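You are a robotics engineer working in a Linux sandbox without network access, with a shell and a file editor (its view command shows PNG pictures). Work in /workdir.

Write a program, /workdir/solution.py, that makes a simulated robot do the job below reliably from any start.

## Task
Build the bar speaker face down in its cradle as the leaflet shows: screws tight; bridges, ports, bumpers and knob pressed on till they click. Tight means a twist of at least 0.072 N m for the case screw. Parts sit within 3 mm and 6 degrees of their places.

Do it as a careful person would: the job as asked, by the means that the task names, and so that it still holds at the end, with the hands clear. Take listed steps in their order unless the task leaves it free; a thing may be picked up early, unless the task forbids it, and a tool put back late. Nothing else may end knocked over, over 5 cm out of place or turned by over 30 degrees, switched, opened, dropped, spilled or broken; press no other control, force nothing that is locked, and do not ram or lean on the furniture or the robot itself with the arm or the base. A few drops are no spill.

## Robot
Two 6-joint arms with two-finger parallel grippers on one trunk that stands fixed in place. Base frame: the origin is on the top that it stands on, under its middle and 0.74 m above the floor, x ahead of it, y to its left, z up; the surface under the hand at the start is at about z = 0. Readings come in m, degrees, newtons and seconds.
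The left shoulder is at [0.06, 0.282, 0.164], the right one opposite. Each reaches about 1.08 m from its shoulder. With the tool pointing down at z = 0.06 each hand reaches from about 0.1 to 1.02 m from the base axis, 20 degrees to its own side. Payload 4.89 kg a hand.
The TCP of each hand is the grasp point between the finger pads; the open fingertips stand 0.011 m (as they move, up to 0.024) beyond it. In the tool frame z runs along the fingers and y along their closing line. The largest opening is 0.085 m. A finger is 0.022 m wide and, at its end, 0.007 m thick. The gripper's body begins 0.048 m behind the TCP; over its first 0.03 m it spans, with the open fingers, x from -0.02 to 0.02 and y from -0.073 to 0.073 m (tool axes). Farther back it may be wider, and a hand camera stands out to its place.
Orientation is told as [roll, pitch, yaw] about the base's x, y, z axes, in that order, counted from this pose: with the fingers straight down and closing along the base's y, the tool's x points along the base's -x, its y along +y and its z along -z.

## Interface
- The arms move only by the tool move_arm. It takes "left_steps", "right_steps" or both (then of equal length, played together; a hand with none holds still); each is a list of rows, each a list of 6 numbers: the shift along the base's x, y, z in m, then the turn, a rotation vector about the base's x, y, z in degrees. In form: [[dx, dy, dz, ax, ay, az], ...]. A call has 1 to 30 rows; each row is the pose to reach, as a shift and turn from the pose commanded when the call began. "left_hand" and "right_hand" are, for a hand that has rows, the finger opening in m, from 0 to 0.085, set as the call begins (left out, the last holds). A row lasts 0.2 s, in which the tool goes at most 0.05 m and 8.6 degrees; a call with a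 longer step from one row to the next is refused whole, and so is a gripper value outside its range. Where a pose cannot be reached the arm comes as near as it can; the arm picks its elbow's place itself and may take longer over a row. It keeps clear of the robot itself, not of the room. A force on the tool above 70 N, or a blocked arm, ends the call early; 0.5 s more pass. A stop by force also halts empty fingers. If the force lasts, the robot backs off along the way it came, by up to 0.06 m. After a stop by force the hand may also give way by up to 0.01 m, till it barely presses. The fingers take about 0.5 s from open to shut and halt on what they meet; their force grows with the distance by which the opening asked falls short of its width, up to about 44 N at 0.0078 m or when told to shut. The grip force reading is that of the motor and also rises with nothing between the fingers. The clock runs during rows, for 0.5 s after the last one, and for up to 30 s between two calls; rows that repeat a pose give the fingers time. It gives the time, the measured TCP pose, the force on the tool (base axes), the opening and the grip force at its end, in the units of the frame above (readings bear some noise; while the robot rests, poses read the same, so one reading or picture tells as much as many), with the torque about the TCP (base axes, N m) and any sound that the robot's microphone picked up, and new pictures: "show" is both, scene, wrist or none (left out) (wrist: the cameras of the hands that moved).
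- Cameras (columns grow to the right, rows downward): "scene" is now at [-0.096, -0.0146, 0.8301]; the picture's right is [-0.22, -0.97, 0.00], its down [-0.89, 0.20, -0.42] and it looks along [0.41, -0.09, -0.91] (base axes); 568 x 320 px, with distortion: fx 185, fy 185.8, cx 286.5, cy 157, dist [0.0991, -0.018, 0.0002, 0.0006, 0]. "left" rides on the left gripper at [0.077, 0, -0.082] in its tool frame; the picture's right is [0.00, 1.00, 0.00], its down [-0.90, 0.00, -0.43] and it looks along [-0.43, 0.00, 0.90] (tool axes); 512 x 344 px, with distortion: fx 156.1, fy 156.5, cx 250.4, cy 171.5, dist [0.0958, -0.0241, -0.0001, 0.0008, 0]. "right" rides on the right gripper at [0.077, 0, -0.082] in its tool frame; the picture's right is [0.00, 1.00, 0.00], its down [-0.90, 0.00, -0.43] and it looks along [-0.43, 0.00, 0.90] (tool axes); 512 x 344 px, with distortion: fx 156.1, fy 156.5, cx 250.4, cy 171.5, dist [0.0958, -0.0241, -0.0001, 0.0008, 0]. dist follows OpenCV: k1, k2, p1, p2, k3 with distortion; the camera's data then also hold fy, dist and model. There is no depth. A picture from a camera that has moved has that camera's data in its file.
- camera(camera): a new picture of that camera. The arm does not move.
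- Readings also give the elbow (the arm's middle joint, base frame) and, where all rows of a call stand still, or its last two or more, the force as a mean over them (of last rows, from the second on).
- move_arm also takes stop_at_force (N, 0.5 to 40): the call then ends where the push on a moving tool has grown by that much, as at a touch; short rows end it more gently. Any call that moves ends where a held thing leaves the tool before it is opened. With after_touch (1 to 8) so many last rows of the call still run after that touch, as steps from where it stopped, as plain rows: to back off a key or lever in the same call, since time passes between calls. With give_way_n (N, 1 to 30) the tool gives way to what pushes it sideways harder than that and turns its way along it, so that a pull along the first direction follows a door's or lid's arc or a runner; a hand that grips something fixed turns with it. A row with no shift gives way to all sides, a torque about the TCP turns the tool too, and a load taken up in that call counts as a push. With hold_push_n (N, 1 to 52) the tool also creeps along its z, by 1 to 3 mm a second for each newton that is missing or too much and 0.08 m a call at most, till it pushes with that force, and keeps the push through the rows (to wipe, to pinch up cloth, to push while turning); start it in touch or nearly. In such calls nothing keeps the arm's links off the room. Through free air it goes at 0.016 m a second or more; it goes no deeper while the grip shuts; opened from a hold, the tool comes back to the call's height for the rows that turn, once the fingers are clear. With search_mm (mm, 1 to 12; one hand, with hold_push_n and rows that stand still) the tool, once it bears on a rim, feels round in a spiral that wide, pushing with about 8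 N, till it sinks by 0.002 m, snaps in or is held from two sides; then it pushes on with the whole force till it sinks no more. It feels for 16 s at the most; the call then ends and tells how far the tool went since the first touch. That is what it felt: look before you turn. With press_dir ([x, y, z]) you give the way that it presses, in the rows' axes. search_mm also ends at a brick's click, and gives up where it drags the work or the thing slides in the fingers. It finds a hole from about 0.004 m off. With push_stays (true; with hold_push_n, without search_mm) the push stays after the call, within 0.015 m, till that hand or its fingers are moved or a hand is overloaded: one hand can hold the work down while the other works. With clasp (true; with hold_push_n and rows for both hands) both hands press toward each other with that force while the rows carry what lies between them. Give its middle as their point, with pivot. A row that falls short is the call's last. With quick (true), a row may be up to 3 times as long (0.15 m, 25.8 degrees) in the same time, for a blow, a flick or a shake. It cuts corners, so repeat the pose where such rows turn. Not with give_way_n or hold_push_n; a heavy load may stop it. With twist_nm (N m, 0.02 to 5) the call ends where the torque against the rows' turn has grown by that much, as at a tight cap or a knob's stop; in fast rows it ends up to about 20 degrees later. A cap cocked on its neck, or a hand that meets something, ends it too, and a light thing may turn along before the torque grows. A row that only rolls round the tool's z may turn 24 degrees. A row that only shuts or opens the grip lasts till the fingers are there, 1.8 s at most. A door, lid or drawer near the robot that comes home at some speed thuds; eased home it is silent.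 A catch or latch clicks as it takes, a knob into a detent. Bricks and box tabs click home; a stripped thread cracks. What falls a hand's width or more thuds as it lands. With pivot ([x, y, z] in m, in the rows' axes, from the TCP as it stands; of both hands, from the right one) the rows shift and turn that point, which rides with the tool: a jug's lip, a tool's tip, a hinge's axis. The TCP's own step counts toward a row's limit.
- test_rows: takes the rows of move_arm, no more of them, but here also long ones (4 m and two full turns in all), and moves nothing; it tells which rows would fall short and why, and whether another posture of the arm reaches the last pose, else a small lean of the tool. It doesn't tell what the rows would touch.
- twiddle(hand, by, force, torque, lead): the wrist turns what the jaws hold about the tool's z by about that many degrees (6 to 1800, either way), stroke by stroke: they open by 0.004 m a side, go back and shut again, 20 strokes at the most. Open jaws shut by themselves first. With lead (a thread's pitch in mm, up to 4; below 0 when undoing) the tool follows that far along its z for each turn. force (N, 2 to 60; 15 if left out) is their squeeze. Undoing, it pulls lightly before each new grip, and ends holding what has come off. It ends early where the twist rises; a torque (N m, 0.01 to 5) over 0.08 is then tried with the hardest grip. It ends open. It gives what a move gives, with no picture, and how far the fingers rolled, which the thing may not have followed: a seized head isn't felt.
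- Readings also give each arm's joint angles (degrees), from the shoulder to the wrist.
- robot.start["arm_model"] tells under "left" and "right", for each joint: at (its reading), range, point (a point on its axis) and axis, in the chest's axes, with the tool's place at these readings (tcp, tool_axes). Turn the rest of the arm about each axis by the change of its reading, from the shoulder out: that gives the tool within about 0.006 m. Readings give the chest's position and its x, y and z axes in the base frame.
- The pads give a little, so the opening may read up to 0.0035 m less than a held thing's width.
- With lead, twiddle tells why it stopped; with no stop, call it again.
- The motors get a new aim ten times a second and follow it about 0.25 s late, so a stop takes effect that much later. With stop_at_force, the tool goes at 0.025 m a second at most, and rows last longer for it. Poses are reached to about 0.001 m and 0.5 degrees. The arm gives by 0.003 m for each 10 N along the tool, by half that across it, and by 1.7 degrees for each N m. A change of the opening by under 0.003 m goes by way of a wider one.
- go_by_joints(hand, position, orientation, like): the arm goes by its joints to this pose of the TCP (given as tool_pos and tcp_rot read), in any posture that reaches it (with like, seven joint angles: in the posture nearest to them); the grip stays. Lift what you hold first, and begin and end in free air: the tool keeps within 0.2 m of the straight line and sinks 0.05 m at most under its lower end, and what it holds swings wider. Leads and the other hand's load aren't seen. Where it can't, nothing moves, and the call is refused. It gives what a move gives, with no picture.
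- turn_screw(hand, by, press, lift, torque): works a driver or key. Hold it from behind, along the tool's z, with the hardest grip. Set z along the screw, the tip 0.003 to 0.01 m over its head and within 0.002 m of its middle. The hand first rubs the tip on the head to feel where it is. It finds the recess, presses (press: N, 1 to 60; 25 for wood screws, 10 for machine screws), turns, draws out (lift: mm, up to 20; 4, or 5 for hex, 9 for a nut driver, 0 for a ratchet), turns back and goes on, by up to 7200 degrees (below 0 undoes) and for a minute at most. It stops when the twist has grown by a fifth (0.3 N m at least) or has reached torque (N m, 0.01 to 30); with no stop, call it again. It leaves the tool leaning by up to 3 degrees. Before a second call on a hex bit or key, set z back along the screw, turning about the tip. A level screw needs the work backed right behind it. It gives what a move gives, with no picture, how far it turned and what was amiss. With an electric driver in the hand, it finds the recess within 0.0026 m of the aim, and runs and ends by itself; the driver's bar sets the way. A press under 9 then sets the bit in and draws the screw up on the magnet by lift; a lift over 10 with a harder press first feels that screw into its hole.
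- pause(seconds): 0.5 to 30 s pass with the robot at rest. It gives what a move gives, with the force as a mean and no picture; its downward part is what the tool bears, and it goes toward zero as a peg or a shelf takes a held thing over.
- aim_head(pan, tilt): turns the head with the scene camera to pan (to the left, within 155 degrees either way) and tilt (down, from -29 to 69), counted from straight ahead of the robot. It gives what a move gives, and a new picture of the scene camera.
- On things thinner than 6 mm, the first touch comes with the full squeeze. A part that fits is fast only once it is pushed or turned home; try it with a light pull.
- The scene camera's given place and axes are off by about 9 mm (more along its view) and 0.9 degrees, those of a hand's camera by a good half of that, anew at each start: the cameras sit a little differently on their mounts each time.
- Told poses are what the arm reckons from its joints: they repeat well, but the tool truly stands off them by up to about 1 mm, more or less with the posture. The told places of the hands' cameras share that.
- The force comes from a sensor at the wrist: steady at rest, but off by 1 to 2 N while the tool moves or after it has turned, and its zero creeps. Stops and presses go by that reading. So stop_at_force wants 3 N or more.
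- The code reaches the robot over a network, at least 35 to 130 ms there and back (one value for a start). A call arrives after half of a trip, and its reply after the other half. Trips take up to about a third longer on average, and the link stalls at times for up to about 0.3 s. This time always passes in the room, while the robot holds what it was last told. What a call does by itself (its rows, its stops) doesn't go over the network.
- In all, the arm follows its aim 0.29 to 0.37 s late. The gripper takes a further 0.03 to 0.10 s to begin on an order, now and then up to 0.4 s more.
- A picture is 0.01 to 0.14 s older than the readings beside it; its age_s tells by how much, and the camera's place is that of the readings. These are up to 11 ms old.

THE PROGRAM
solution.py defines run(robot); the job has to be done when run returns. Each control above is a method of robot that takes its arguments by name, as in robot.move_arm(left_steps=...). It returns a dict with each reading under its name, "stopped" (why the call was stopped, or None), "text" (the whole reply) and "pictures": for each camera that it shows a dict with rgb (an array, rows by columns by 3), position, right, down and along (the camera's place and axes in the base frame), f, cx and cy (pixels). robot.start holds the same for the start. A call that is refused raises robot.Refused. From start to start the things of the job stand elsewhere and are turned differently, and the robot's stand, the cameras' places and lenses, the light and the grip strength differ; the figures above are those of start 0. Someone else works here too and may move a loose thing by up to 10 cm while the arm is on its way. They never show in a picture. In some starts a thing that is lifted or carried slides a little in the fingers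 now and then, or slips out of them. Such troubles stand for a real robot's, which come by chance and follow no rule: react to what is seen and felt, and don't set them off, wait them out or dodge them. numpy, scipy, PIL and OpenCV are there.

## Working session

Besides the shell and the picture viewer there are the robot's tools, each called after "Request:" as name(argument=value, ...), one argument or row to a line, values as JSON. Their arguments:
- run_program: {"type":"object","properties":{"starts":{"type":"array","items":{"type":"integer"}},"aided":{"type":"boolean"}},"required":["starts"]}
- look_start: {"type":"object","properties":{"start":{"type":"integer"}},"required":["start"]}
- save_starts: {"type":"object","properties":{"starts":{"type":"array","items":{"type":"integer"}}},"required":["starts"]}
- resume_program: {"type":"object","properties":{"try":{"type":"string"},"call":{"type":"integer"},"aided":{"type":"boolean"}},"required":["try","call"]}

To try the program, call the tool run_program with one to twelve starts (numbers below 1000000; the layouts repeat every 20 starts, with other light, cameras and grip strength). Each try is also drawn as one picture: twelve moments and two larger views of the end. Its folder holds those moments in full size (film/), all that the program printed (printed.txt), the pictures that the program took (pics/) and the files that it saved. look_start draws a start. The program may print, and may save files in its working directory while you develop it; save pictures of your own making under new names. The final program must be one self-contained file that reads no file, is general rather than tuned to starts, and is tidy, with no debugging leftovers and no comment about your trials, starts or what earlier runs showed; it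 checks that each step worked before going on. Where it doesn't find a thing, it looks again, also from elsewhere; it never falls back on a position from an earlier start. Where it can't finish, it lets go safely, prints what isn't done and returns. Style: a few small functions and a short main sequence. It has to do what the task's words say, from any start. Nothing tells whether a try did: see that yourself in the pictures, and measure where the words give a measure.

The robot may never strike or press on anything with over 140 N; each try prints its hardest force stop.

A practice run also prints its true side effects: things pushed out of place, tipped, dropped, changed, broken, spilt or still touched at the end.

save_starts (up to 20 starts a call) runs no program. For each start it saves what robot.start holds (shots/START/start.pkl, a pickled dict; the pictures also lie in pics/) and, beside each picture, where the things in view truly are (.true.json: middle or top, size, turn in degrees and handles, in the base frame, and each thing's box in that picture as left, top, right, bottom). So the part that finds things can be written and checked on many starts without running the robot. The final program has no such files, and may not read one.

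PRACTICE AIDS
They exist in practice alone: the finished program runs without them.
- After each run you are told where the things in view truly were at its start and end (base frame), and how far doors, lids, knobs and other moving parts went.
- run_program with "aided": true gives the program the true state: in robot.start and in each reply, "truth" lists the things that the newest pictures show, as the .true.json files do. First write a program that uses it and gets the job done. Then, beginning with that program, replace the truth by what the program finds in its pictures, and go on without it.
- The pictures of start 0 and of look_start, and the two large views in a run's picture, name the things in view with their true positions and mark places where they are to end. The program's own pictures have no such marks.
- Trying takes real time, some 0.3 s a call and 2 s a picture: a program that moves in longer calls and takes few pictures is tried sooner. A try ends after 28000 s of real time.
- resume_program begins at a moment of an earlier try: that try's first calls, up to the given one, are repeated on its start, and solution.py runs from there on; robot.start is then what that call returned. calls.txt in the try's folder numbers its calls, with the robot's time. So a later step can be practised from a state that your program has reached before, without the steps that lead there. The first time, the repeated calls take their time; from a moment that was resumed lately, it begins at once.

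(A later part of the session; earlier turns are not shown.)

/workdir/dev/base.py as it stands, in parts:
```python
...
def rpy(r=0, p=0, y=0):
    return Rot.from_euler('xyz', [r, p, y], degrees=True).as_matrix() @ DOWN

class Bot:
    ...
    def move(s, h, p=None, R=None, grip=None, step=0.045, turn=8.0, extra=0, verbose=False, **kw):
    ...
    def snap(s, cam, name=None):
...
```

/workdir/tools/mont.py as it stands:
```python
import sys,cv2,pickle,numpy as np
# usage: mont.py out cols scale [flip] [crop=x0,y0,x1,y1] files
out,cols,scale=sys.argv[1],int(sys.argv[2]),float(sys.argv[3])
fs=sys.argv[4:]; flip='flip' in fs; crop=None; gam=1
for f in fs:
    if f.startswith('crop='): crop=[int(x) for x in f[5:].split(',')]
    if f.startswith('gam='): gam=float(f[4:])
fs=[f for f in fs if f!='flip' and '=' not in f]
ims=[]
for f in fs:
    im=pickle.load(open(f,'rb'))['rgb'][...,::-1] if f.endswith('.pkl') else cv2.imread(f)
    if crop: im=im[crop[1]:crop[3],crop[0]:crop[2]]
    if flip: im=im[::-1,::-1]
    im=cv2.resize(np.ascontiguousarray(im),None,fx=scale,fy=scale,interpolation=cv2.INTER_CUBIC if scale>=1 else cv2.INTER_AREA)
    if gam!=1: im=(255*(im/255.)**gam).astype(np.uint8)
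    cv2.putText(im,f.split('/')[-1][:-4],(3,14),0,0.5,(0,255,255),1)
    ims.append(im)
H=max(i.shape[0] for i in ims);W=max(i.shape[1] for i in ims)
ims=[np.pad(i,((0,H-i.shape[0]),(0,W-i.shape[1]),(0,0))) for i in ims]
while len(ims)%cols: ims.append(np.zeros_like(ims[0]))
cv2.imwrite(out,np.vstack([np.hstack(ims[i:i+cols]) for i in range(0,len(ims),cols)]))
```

View /workdir/v/a.png

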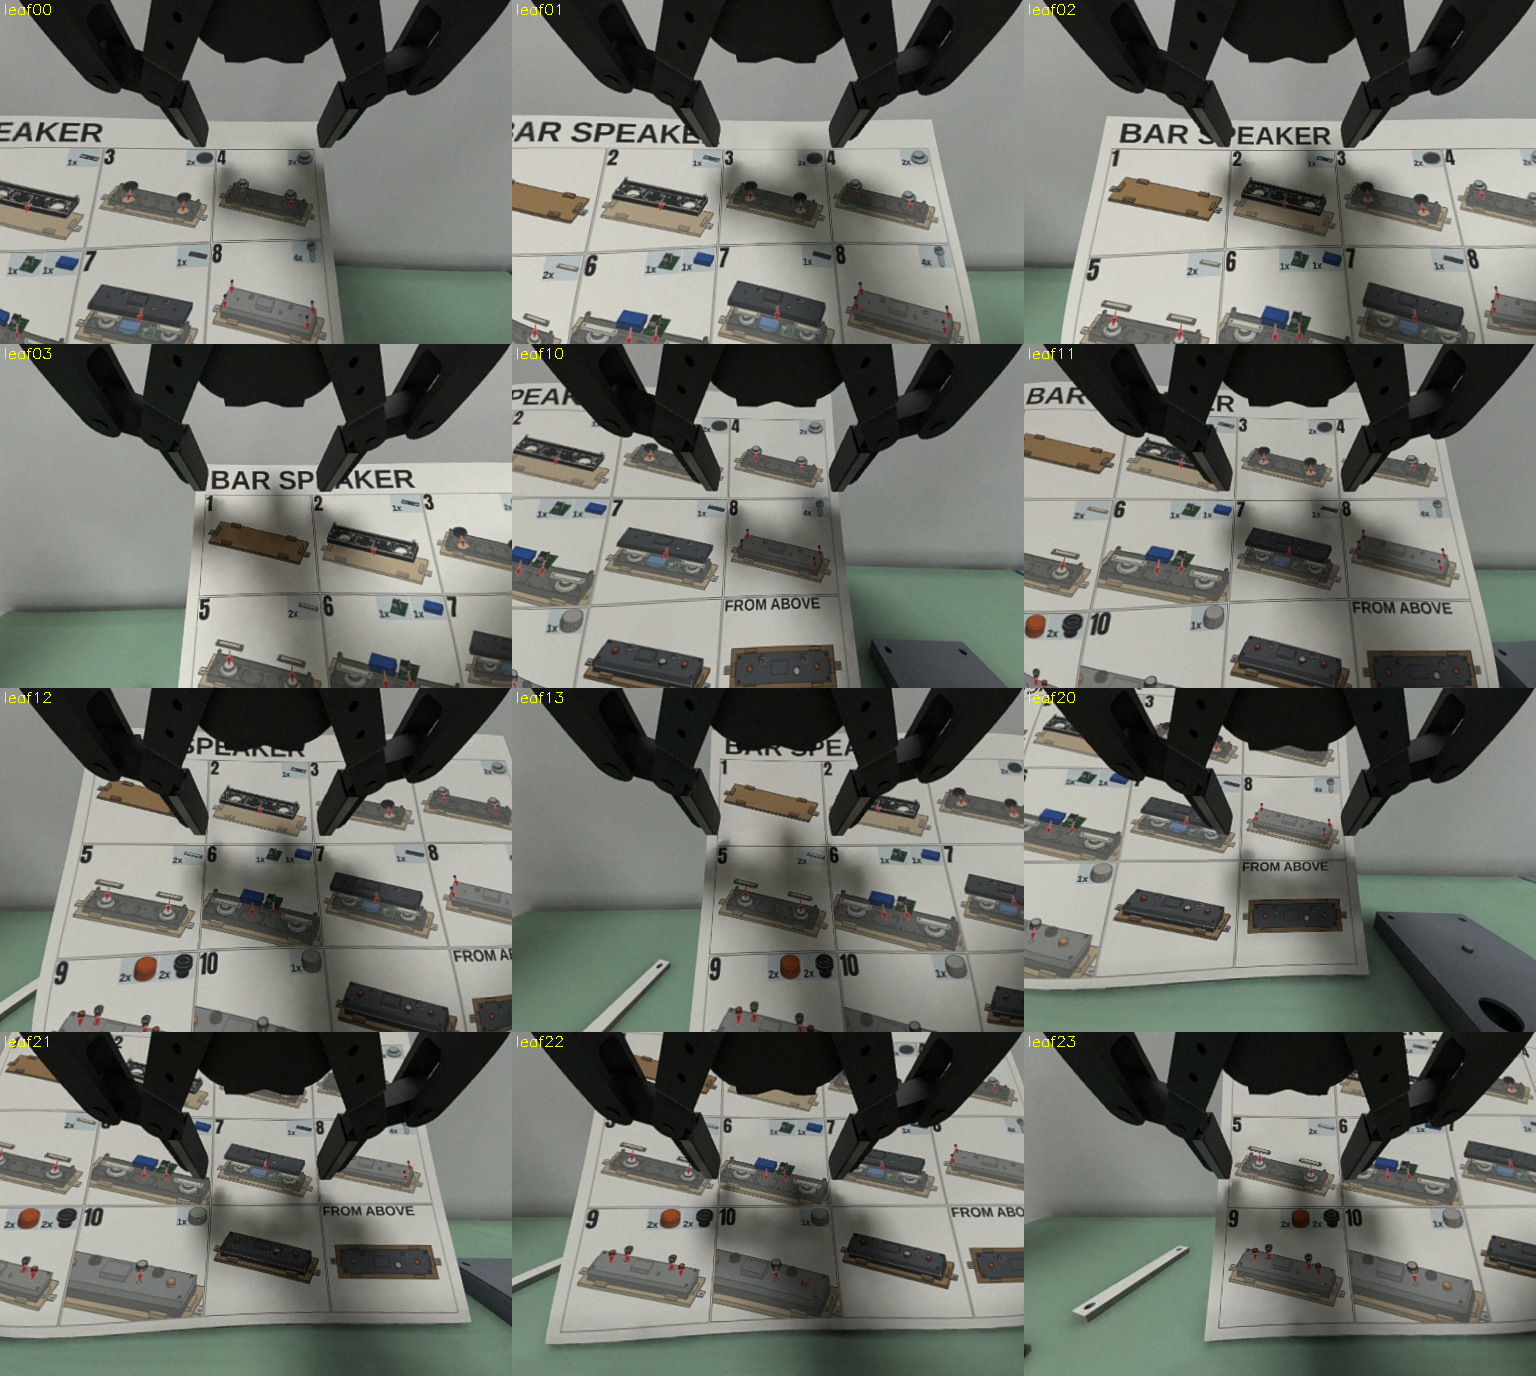

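```bash
cd /workdir && python3 tools/mont.py v/a.png 2 1.6 flip gam=0.7 crop=0,0,512,260 runs/003_start0/top{0,1,2,4,5,6,7,8,9,10}.pkl; python3 tools/mont.py v/b.png 1 4 flip gam=0.8 crop=40,60,460,190 runs/003_start0/leaf{00,11,13}.pkl
```

```text
(no output)
```

View /workdir/v/a.png

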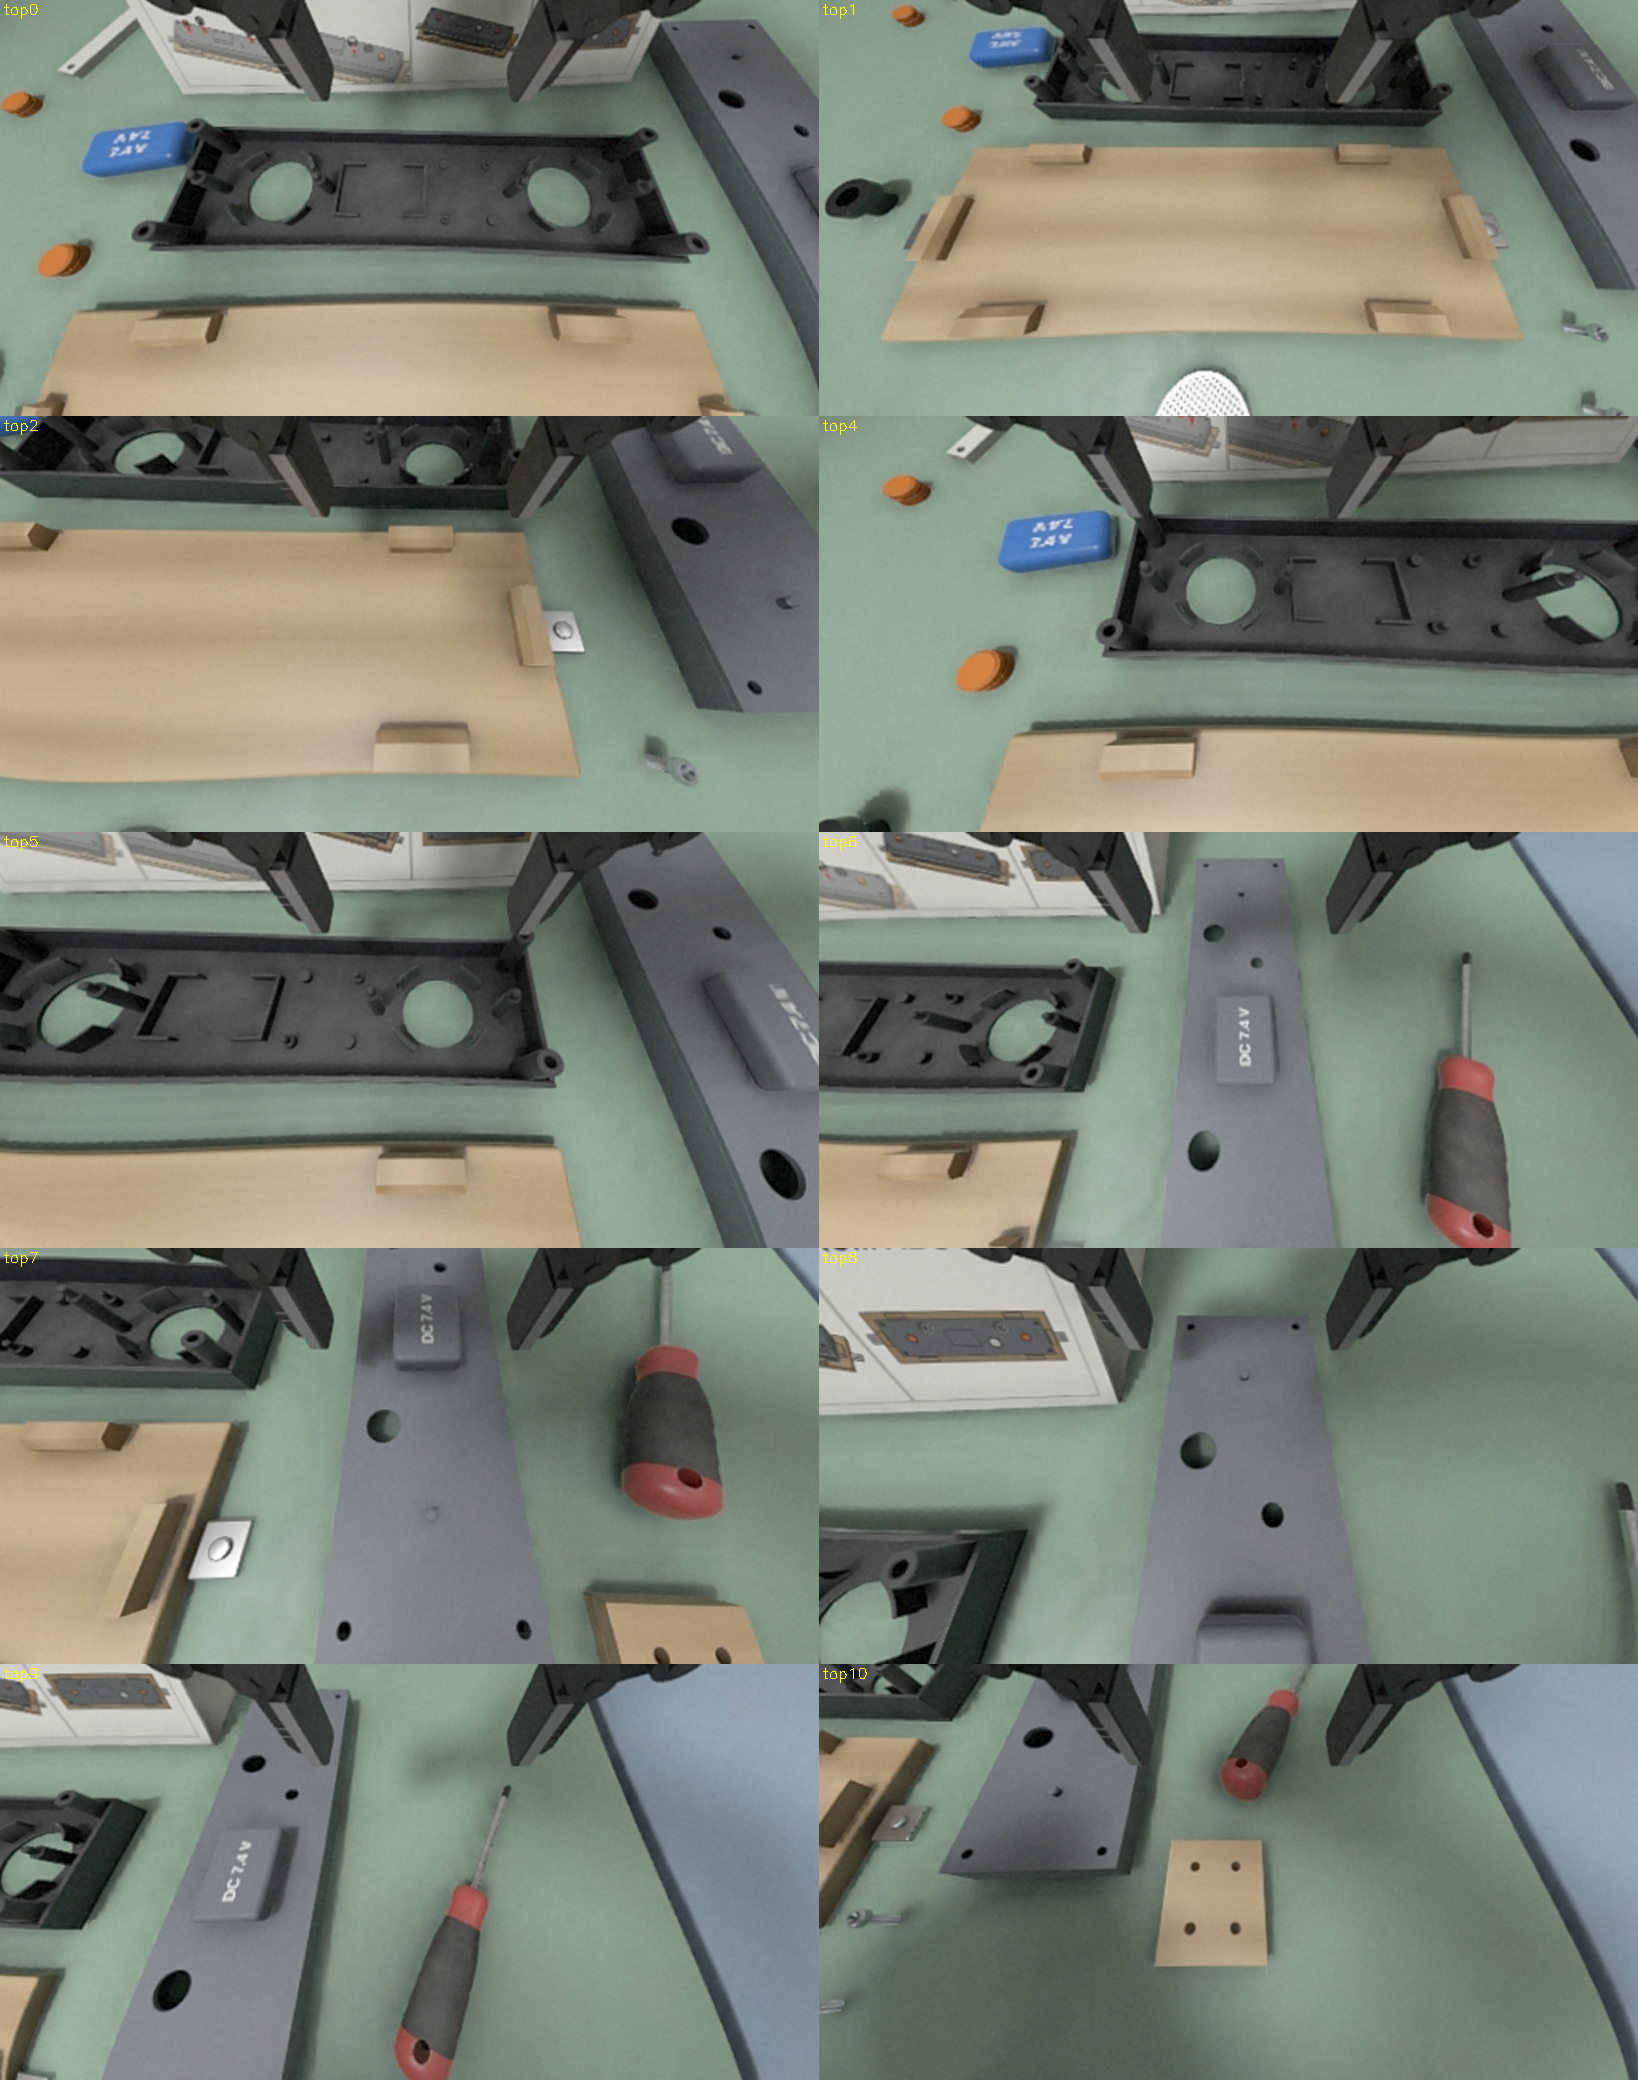

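View /workdir/v/b.png

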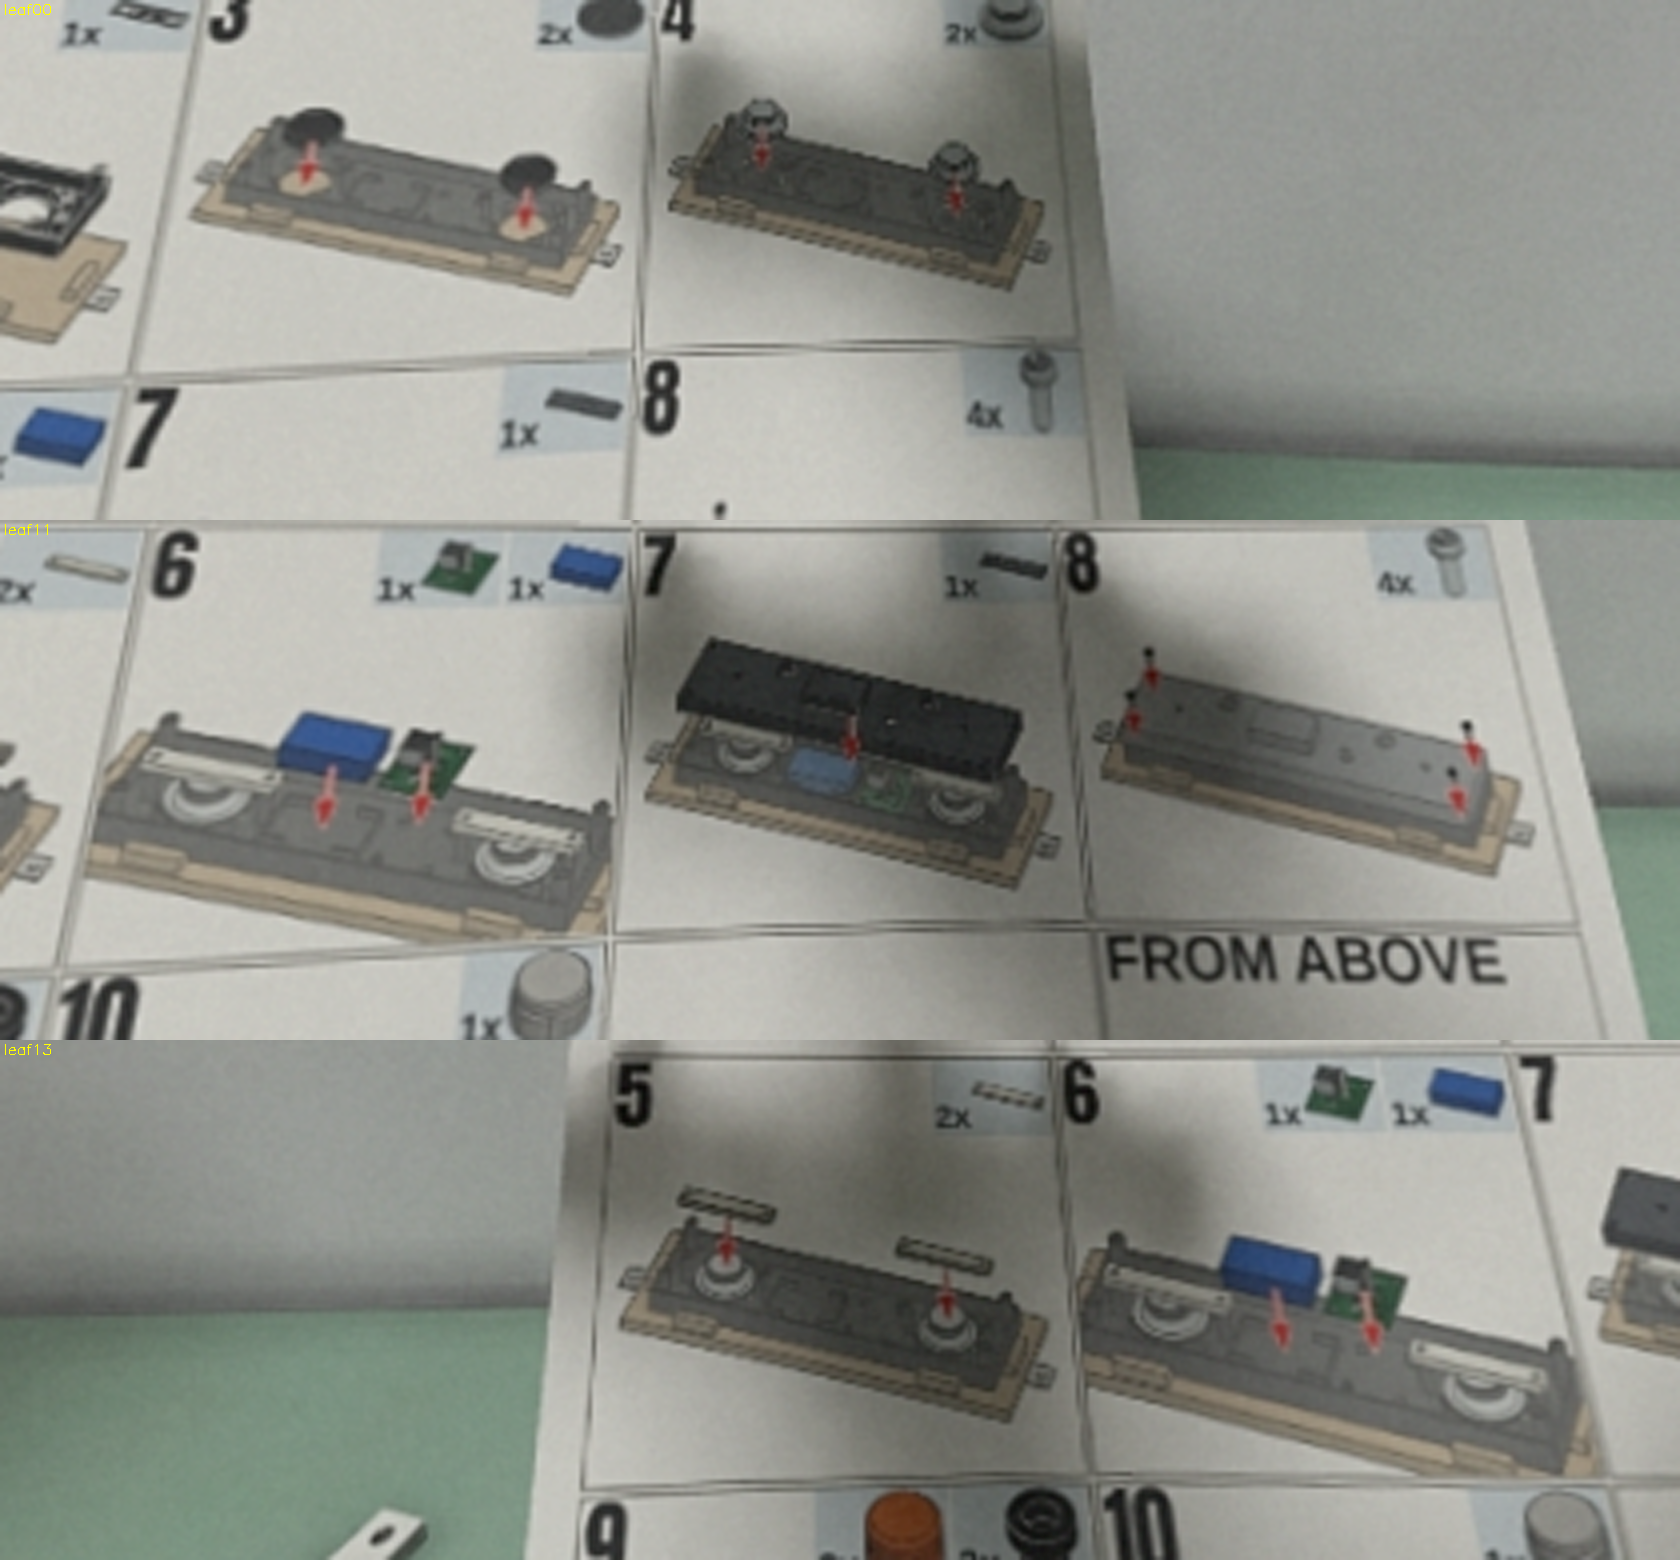

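```bash
cd /workdir && python3 -c "
import json,numpy as np,cv2
im=np.full((900,1500,3),255,np.uint8)
P=lambda c:(int(750-c[1]*1000),int(800-c[0]*1000))
col={'front housing':(0,0,0),'steel mesh disc':(150,150,150),'bar driver':(255,0,255),'blue cell pack':(255,0,0),'sound board':(0,150,0),'rear shell':(90,90,90),'driver bridge':(0,200,200),'bass port':(0,0,0),'rubber bumper':(0,128,255),'ribbed knob':(200,200,0),'case screw':(0,0,255),'cross screwdriver':(100,100,255),'leaflet':(220,220,220)}
ya={}
for s in range(20):
    th={}
    for c in ['scene','left','right']:
        for t in json.load(open(f'shots/{s}/pics/000_{c}.true.json'))['things']:
            th[(t['name'],tuple(t['centre']))]=t
    for t in th.values():
        if t['name'] not in col: print(s,t); continue
        ya.setdefault(t['name'],[]).append((s,t['yaw'],t['tilt'],t['size']))
        if t['size'][0]==t['size'][1]: cv2.circle(im,P(t['centre']),int(t['size'][0]*500),col[t['name']],2)
        else:
            b=cv2.boxPoints(((t['centre'][0],t['centre'][1]),(t['size'][0],t['size'][1]),t['yaw']))
            cv2.polylines(im,[np.array([P(p) for p in b])],True,col[t['name']],1)
        cv2.putText(im,str(s),P(t['centre']),0,0.35,col[t['name']])
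for y in (.42,-.42,0): cv2.circle(im,P((0.06 if y else 0,y)),75 if y else 10,(0,0,0),3)
cv2.imwrite('v/a.png',im)
for k,v in ya.items(): print(k,len(v),set(x[2] for x in v),set(tuple(x[3]) for x in v), [(x[0],x[1]) for x in v] if k in('front housing','rear shell','leaflet') else '')
"
```

```text
front housing 20 {0} {(0.34, 0.09, 0.043)} [(0, -91.0), (1, -90.0), (2, -97.0), (3, 94.0), (4, -90.0), (5, -90.0), (6, -89.0), (7, -84.0), (8, -90.0), (9, -101.0), (10, -92.0), (11, -91.0), (12, -92.0), (13, -90.0), (14, -89.0), (15, -89.0), (16, -88.0), (17, -92.0), (18, -91.0), (19, -88.0)]
steel mesh disc 37 {0} {(0.055, 0.055, 0.006)} 
bar driver 39 {0} {(0.055, 0.055, 0.024)} 
blue cell pack 20 {0} {(0.065, 0.037, 0.019)} 
sound board 20 {0} {(0.048, 0.058, 0.048)} 
rear shell 20 {0} {(0.34, 0.09, 0.038)} [(0, 0.0), (1, 0.0), (2, 180.0), (3, 0.0), (4, -177.0), (5, 0.0), (6, -5.0), (7, 0.0), (8, 1.0), (9, 1.0), (10, 3.0), (11, 1.0), (12, 1.0), (13, 4.0), (14, 0.0), (15, 0.0), (16, -1.0), (17, -2.0), (18, 7.0), (19, 0.0)]
driver bridge 40 {0} {(0.094, 0.016, 0.008)} 
bass port 37 {0} {(0.027, 0.027, 0.022)} 
rubber bumper 33 {0} {(0.02, 0.02, 0.012)} 
ribbed knob 11 {0} {(0.026, 0.026, 0.015)} 
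leaflet 10 {0} {(0.42, 0.193, 0.265)} [(0, -88.0), (2, -93.0), (3, -90.0), (5, -90.0), (10, -90.0), (11, -90.0), (12, -90.0), (15, -92.0), (16, -90.0), (18, -88.0)]
case screw 25 {0} {(0.009, 0.009, 0.02)} 
cross screwdriver 2 {0} {(0.204, 0.034, 0.031)} 
```

View /workdir/v/a.png

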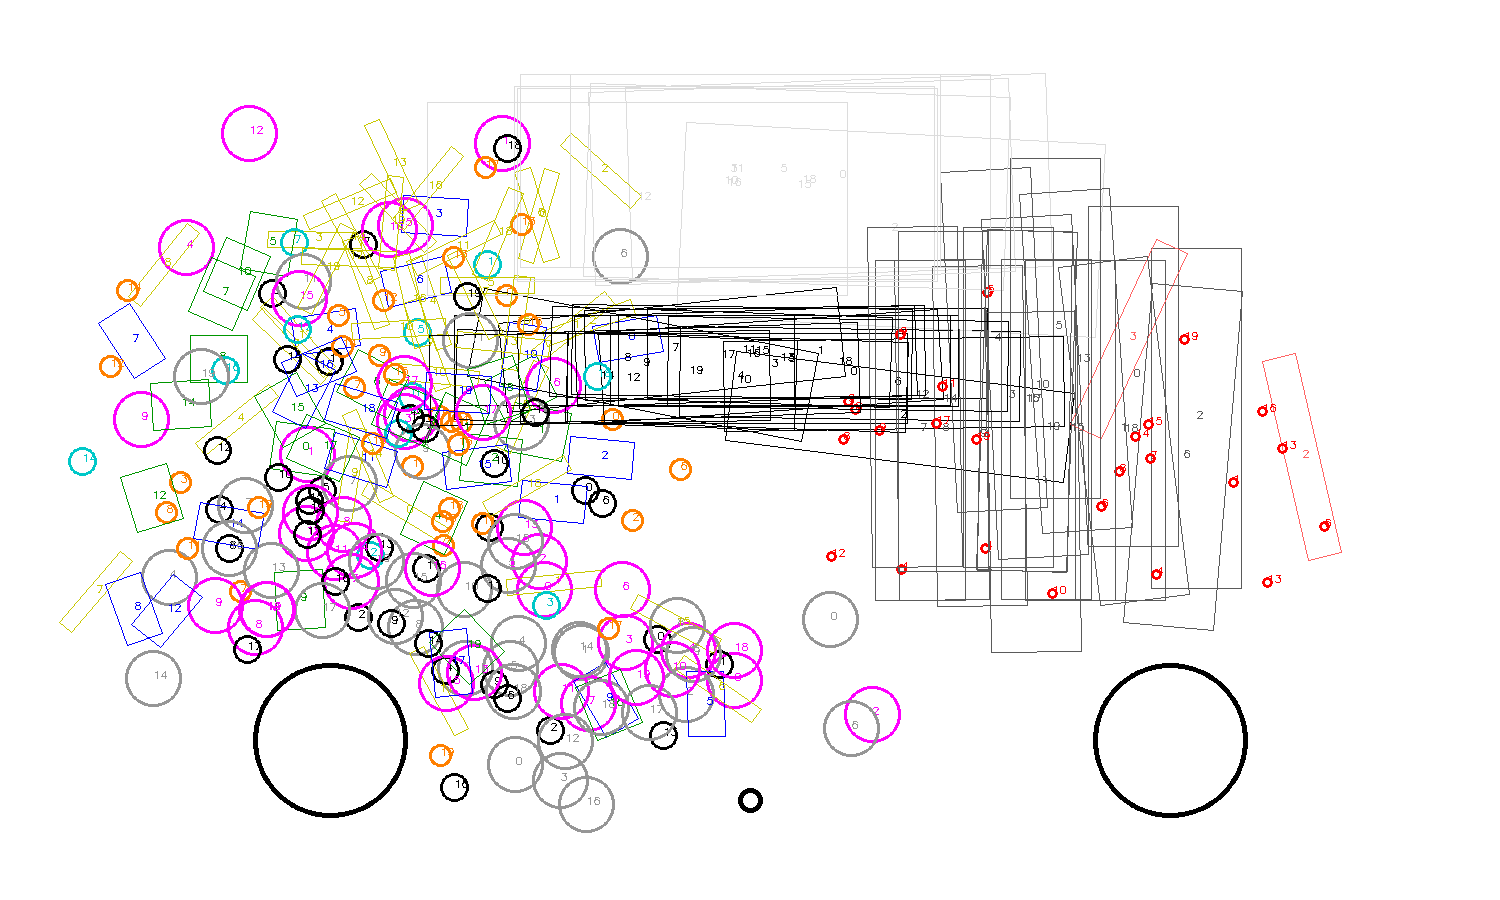

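View /workdir/runs/003_start0/film.png

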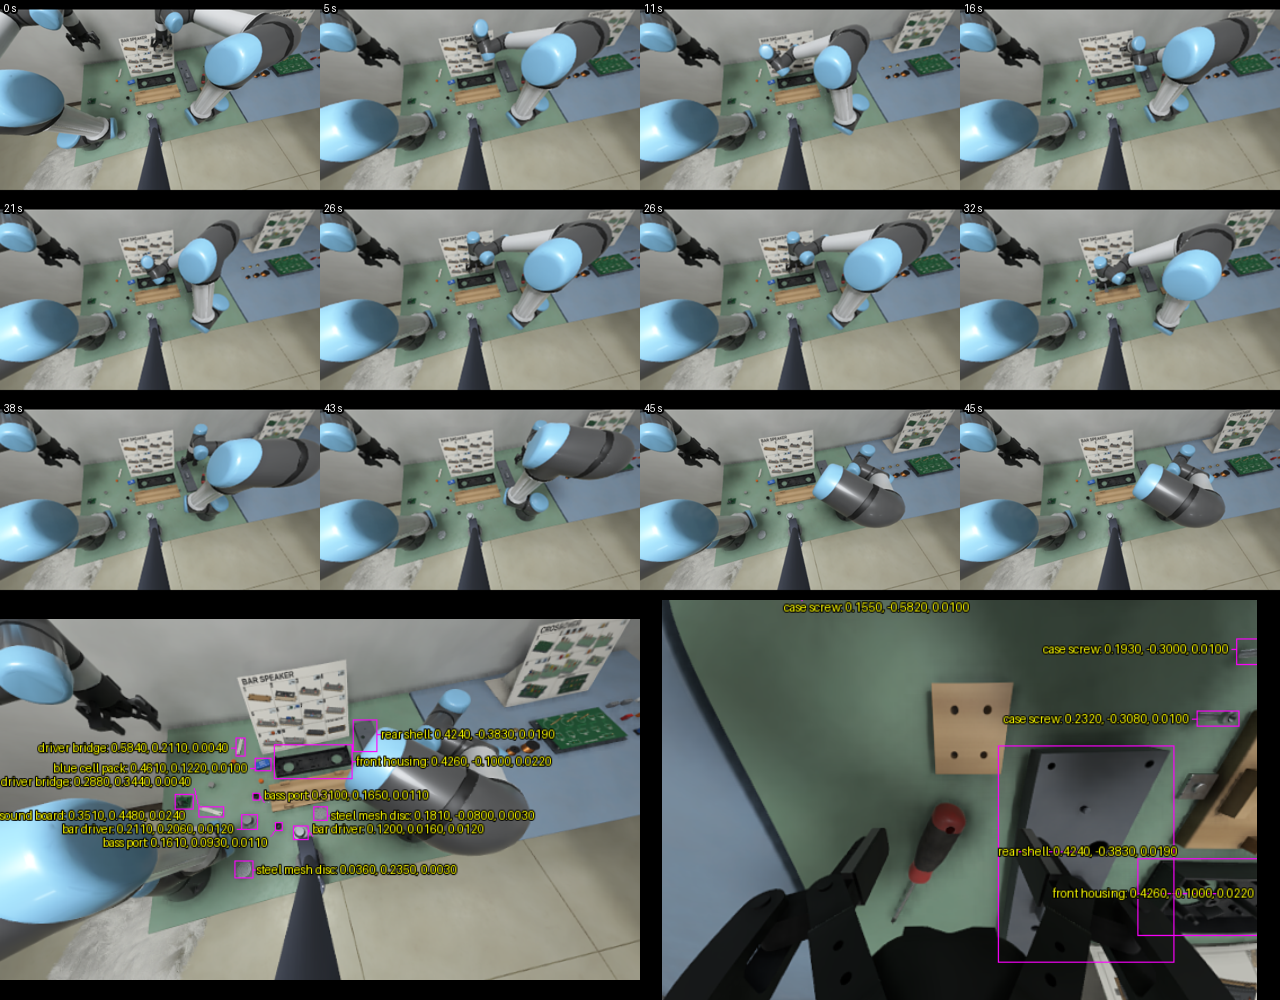

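```bash
cd /workdir && cat > dev/e2.py <<'EOF'

CAM = np.array([0.077, 0, -0.082])
def view(b, h, target, dist, yaw, pitch, off, name, roll=0):
    R = rpy(roll, pitch, yaw)
    d = R @ np.array([-np.sin(np.radians(off)), 0, np.cos(np.radians(off))])
    p = np.array(target) - dist * d - R @ CAM
    return p, R

def run(robot):
    b = Bot(robot)
    b.move('left', [0.45, 0.50, 0.3])
    for h in ('right', 'left'):
        b.move(h, [0.38, b.cmd[h][0][1], 0.3], rpy())
        k = 0
        for yaw, pitch, roll, dist in [(0, 0, 0, 0.3), (0, 0, 0, 0.19), (0, 25, 0, 0.22), (0, -20, 0, 0.22), (0, 0, 25, 0.22), (0, 0, -25, 0.22), (-60, 0, 0, 0.2), (-120, 0, 0, 0.2), (0, 0, 0, 0.24), (60, 0, 0, 0.2), (120, 0, 0, 0.2)]:
            p, R = view(b, h, [0.37, -0.15, 0.0], dist, yaw, pitch, 10, '', roll)
            b.move(h, p, R, extra=1)
            b.snap(h, f'cal_{h}{k:02d}'); k += 1
        b.move(h, [0.4, -0.15, 0.25], rpy())
        if h == 'right':
            k = 0
            for (x, y, z, yaw) in [(0.426, -0.21, 0.16, 0), (0.426, -0.1, 0.16, 0), (0.426, 0.01, 0.16, 0), (0.426, 0.01, 0.16, 90), (0.426, -0.13, 0.15, 90), (0.426, -0.25, 0.16, 90), (0.3, -0.383, 0.14, 90), (0.424, -0.383, 0.14, 90), (0.54, -0.383, 0.14, 90), (0.424, -0.383, 0.22, 90), (0.42, -0.48, 0.14, 90), (0.3, -0.1, 0.16, 0), (0.3, 0.05, 0.14, 0), (0.3, -0.22, 0.14, 0)]:
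                p, R = view(b, h, [x, y, 0.0], z, yaw, 0, 0, '')
                if x > 0.5: p, R = view(b, h, [x, y - 0.03, 0.0], z, yaw, 0, 0, '')
                b.move(h, p, R, extra=1)
                b.snap(h, f'geo{k:02d}'); k += 1
            for nm, t, yaw in [('mesh', (0.181, -0.08, 0.003), 90), ('driver', (0.12, 0.016, 0.012), 90), ('screw', (0.232, -0.308, 0.012), 45)]:
                for j, (d, pitch, off) in enumerate([(0.11, -10, -10), (0.085, -40, 5)]):
                    p, R = view(b, h, t, d, yaw, pitch, off, '')
                    b.move(h, p + [0, 0, 0.06], R); b.move(h, p, R, extra=1)
                    b.snap(h, f'part_{nm}{j}')
                    b.move(h, p + [0, 0, 0.06], R)
            b.move(h, [0.4, -0.3, 0.25], rpy())
            b.move(h, [0.4, -0.55, 0.25], rpy())
    h = 'left'
    b.move(h, [0.4, 0.2, 0.2], rpy())
    for nm, t, yaw in [('port', (0.31, 0.165, 0.011), 0), ('bumper', (0.381, 0.138, 0.006), 45), ('knob', (0.404, 0.338, 0.008), 0), ('bridge', (0.288, 0.344, 0.004), -31), ('board', (0.351, 0.448, 0.02), -8), ('boardb', (0.351, 0.448, 0.02), 82), ('boardc', (0.351, 0.448, 0.02), -98)]:
        for j, (d, pitch, off) in enumerate([(0.10, -10, -10), (0.085, -40, 10)]):
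            p, R = view(b, h, t, d, yaw, pitch, off, '')
            b.move(h, p + [0, 0, 0.06], R); b.move(h, p, R, extra=1)
            b.snap(h, f'part_{nm}{j}')
            b.move(h, p + [0, 0, 0.06], R)
    b.move(h, [0.4, 0.3, 0.2], rpy())
    for t in [(0.15, 0.5), (0.2, 0.4), (0.25, 0.4), (0.036, 0.235), (0.0, 0.16), (0.07, 0.085)]:
        r = robot.test_rows(left_steps=[[t[0] - 0.4, t[1] - 0.3, -0.1, 0, 0, 0], [t[0] - 0.4, t[1] - 0.3, -0.18, 0, 0, 0]])
        print(t, {k: v for k, v in r.items() if k not in ('truth',)})
EOF
cat dev/base.py dev/e2.py > solution.py
```

```text
(no output)
```

Request:
run_program(
  starts=[0],
  aided=true,
)

```text
start 0: the program ran to its end; ended at 205 s after 167 calls; force stops 0; side effects: none; picture: runs/004_start0/film.png
truly, at the start (base frame, m): front housing middle [0.426, -0.1, 0.022], turned -91.0 degrees; steel mesh disc middle [0.181, -0.08, 0.003], turned -77.0 degrees; bar driver middle [0.211, 0.206, 0.012], turned 142.0 degrees; steel mesh disc middle [0.036, 0.235, 0.003], turned 91.0 degrees; bar driver middle [0.12, 0.016, 0.012], turned 86.0 degrees; blue cell pack middle [0.461, 0.122, 0.01], turned -80.0 degrees; sound board middle [0.351, 0.448, 0.024], turned -8.0 degrees; rear shell middle [0.424, -0.383, 0.019], turned 0.0 degrees; driver bridge middle [0.288, 0.344, 0.004], turned 59.0 degrees; driver bridge middle [0.584, 0.211, 0.004], turned -16.0 degrees; bass port middle [0.161, 0.093, 0.011], turned 3.0 degrees; rubber bumper middle [0.505, 0.244, 0.006], turned 114.0 degrees; bass port middle [0.31, 0.165, 0.011], turned 58.0 degrees; rubber bumper middle [0.381, 0.138, 0.006], turned 153.0 degrees; ribbed knob middle [0.404, 0.338, 0.008], turned 106.0 degrees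; leaflet middle [0.623, -0.089, 0.133], turned -88.0 degrees
truly, at the end (base frame, m): front housing middle [0.426, -0.1, 0.022], turned -91.0 degrees; steel mesh disc middle [0.181, -0.08, 0.003], turned -77.0 degrees; bar driver middle [0.211, 0.206, 0.012], turned 142.0 degrees; steel mesh disc middle [0.036, 0.235, 0.003], turned 91.0 degrees; bar driver middle [0.12, 0.016, 0.012], turned 86.0 degrees; blue cell pack middle [0.461, 0.122, 0.01], turned -80.0 degrees; sound board middle [0.351, 0.448, 0.024], turned -8.0 degrees; rear shell middle [0.424, -0.383, 0.019], turned 0.0 degrees; driver bridge middle [0.288, 0.344, 0.004], turned 59.0 degrees; driver bridge middle [0.584, 0.211, 0.004], turned -16.0 degrees; case screw middle [0.193, -0.3, 0.01], turned -170.0 degrees; bass port middle [0.161, 0.093, 0.011], turned 3.0 degrees; rubber bumper middle [0.505, 0.244, 0.006], turned 114.0 degrees; bass port middle [0.31, 0.165, 0.011], turned 58.0 degrees; rubber bumper middle [0.381, 0.138, 0.006], turned 153.0 degrees; ribbed knob middle [0.404, 0.338, 0.008], turned 106.0 degrees
 -0.2] | finger_gap: 0.0853 | grasp_force: 0.1 | joint angles: [-43.4, -24.2, 0.0, 124.1, 72.7, 70.0, -146.3] | left joints allow a turn about the tool's z of: [20.0, -320.0]
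MOVE left [0.4 0.3 0.2] {} err 0.116
   t: 204.0 | tool_pos: [0.408, 0.2957, 0.3156] | tcp_rot: [0.2, 6.6, 0.1] | wrist_force: [0.5, 0.5, -0.3] | moment: [-0.09, 0.07, -0.01] | finger_gap: 0.0853 | grasp_force: 0.0 | joint angles: [-1.4, -16.2, 0.0, 106.9, 84.1, 90.4, -1.3] | left joints allow a turn about the tool's z of: [170.0, -170.0]
(0.15, 0.5) {'stopped': None, 'text': "left hand would fall short: row 1, 2 (row 1: the arm would meet the robot's body; short by 0.067 m and 0.0 degrees; no clear posture reaches the last pose from here; it does with the tool turned by [0.0, 30.0, 0.0] degrees about the base axes)", 'left hand would fall short': "row 1, 2 (row 1: the arm would meet the robot's body; short by 0.067 m and 0.0 degrees; no clear posture reaches the last pose from here; it does with the tool turned by [0.0, 30.0, 0.0] degrees about the base axes)", 'pictures': {}}
(0.2, 0.4) {'stopped': None, 'text': "left hand would fall short: row 1, 2 (row 1: the arm would meet the robot's body; short by 0.014 m and 0.0 degrees; no clear posture reaches the last pose from here; it does with the tool turned by [11.0, 11.0, -1.0] degrees about the base axes)", 'left hand would fall short': "row 1, 2 (row 1: the arm would meet the robot's body; short by 0.014 m and 0.0 degrees; no clear posture reaches the last pose from here; it does with the tool turned by [11.0, 11.0, -1.0] degrees about the base axes)", 'pictures': {}}
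(0.25, 0.4) {'stopped': None, 'text': 'every row is in reach', 'every row is in reach': '', 'pictures': {}}
(0.036, 0.235) {'stopped': None, 'text': "left hand would fall short: row 1, 2 (row 1: the arm would meet the robot's body; short by 0.018 m and 0.0 degrees; no clear posture reaches the last pose from here; it does with the tool turned by [15.0, 0.0, -2.0] degrees about the base axes)", 'left hand would fall short': "row 1, 2 (row 1: the arm would meet the robot's body; short by 0.018 m and 0.0 degrees; no clear posture reaches the last pose from here; it does with the tool turned by [15.0, 0.0, -2.0] degrees about the base axes)", 'pictures': {}}
(0.0, 0.16) {'stopped': None, 'text': 'every row is in reach', 'every row is in reach': '', 'pictures': {}}
(0.07, 0.085) {'stopped': None, 'text': 'every row is in reach', 'every row is in reach': '', 'pictures': {}}
```

```bash
cd /workdir; grep -A1 MOVE runs/004_start0/printed.txt | cut -c1-500 | head -20; python3 tools/mont.py v/a.png 5 2 flip gam=0.8 crop=170,70,330,230 runs/004_start0/part_*.pkl
```

```text
MOVE right [ 0.181  -0.0284  0.0498] {} err 0.0308
   t: 73.3 | tool_pos: [0.1811, -0.0279, 0.0806] | tcp_rot: [0.1, -39.8, 89.9] | wrist_force: [-5.4, -2.3, 6.2] | moment: [-0.31, -0.62, -0.47] | finger_gap: 0.0853 | grasp_force: 0.1 | joint angles: [32.7, -1.2, 0.0, 159.1, 182.1, 57.4, -50.0] | right hand out of reach, approached as far as the arm can: row 2 (row 2: the arm would meet the robot's body; short by 0.031 m and 0.0 degrees) | right joints allow a turn about the tool's z of: [220.0, -120.0]
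MOVE right [ 0.181  -0.0284  0.1098] {} err 0.031
   t: 74.6 | tool_pos: [0.1801, -0.0287, 0.1408] | tcp_rot: [0.1, -39.8, 89.8] | wrist_force: [-5.2, -2.5, 5.3] | moment: [-0.21, -0.61, -0.48] | finger_gap: 0.0853 | grasp_force: 0.1 | joint angles: [32.7, -18.6, 0.0, 154.4, 160.0, 57.4, -50.0] | right joints allow a turn about the tool's z of: [220.0, -120.0]
MOVE right [0.12   0.1061 0.1146] {} err 0.0311
   t: 76.2 | tool_pos: [0.1189, 0.1061, 0.1457] | tcp_rot: [-0.1, -9.9, 90.0] | wrist_force: [-5.3, -3.4, 4.4] | moment: [0.38, -0.78, -0.13] | finger_gap: 0.0853 | grasp_force: 0.0 | joint angles: [67.2, 6.1, 0.0, 117.8, 133.0, 86.2, -22.5] | right joints allow a turn about the tool's z of: [190.0, -150.0]
MOVE right [0.12   0.1061 0.0546] {} err 0.0312
   t: 77.6 | tool_pos: [0.1198, 0.106, 0.0858] | tcp_rot: [0.1, -10.1, 90.0] | wrist_force: [-5.3, -2.6, 4.8] | moment: [0.23, -0.78, -0.13] | finger_gap: 0.0853 | grasp_force: 0.0 | joint angles: [67.0, 11.9, 0.0, 122.0, 143.1, 86.0, -22.8] | right joints allow a turn about the tool's z of: [190.0, -150.0]
MOVE right [0.12   0.1061 0.1146] {} err 0.0314
   t: 78.9 | tool_pos: [0.1197, 0.1061, 0.146] | tcp_rot: [0.0, -10.1, 90.0] | wrist_force: [-5.7, -2.5, 4.4] | moment: [0.23, -0.83, -0.16] | finger_gap: 0.0853 | grasp_force: 0.1 | joint angles: [67.0, 6.0, 0.0, 117.9, 133.1, 86.0, -22.7] | right joints allow a turn about the tool's z of: [190.0, -150.0]
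MOVE right [0.12   0.0676 0.1188] {} err 0.0317
   t: 80.5 | tool_pos: [0.1195, 0.0675, 0.1505] | tcp_rot: [-0.3, -40.1, 90.1] | wrist_force: [-5.4, -1.5, 5.2] | moment: [-0.31, -0.61, -0.48] | finger_gap: 0.0853 | grasp_force: 0.1 | joint angles: [56.6, -1.5, 0.0, 144.1, 177.7, 69.4, -26.8] | right joints allow a turn about the tool's z of: [200.0, -140.0]
MOVE right [0.12   0.0676 0.0588] {} err 0.0317
   t: 81.9 | tool_pos: [0.1196, 0.0677, 0.0905] | tcp_rot: [-0.2, -40.1, 90.0] | wrist_force: [-5.7, -2.3, 5.7] | moment: [-0.27, -0.65, -0.5] | finger_gap: 0.0853 | grasp_force: 0.1 | joint angles: [56.5, 10.9, 0.0, 147.1, 193.2, 69.3, -26.8] | right joints allow a turn about the tool's z of: [200.0, -140.0]
MOVE right [0.12   0.0676 0.1188] {} err 0.0314
   t: 83.2 | tool_pos: [0.1197, 0.0678, 0.1502] | tcp_rot: [-0.2, -40.1, 90.0] | wrist_force: [-5.5, -2.4, 5.3] | moment: [-0.22, -0.64, -0.49] | finger_gap: 0.0853 | grasp_force: 0.0 | joint angles: [56.5, -1.5, 0.0, 144.0, 177.8, 69.3, -26.8] | right joints allow a turn about the tool's z of: [200.0, -140.0]
MOVE right [ 0.2957 -0.2443  0.1146] {} err 0.0315
   t: 85.6 | tool_pos: [0.295, -0.2442, 0.1461] | tcp_rot: [0.2, -10.2, 44.9] | wrist_force: [-3.1, -1.5, 2.1] | moment: [0.15, -0.43, -0.04] | finger_gap: 0.0853 | grasp_force: 0.1 | joint angles: [3.0, -37.0, 0.0, 146.7, 117.3, 83.1, -41.4] | right joints allow a turn about the tool's z of: [210.0, -130.0]
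MOVE right [ 0.2957 -0.2443  0.0546] {} err 0.0316
   t: 87.0 | tool_pos: [0.2952, -0.2442, 0.0862] | tcp_rot: [-0.1, -10.0, 44.8] | wrist_force: [-2.6, -1.8, 2.8] | moment: [0.2, -0.34, -0.01] | finger_gap: 0.0853 | grasp_force: 0.0 | joint angles: [3.3, -29.3, 0.0, 154.0, 132.3, 83.4, -41.1] | right joints allow a turn about the tool's z of: [210.0, -130.0]
```

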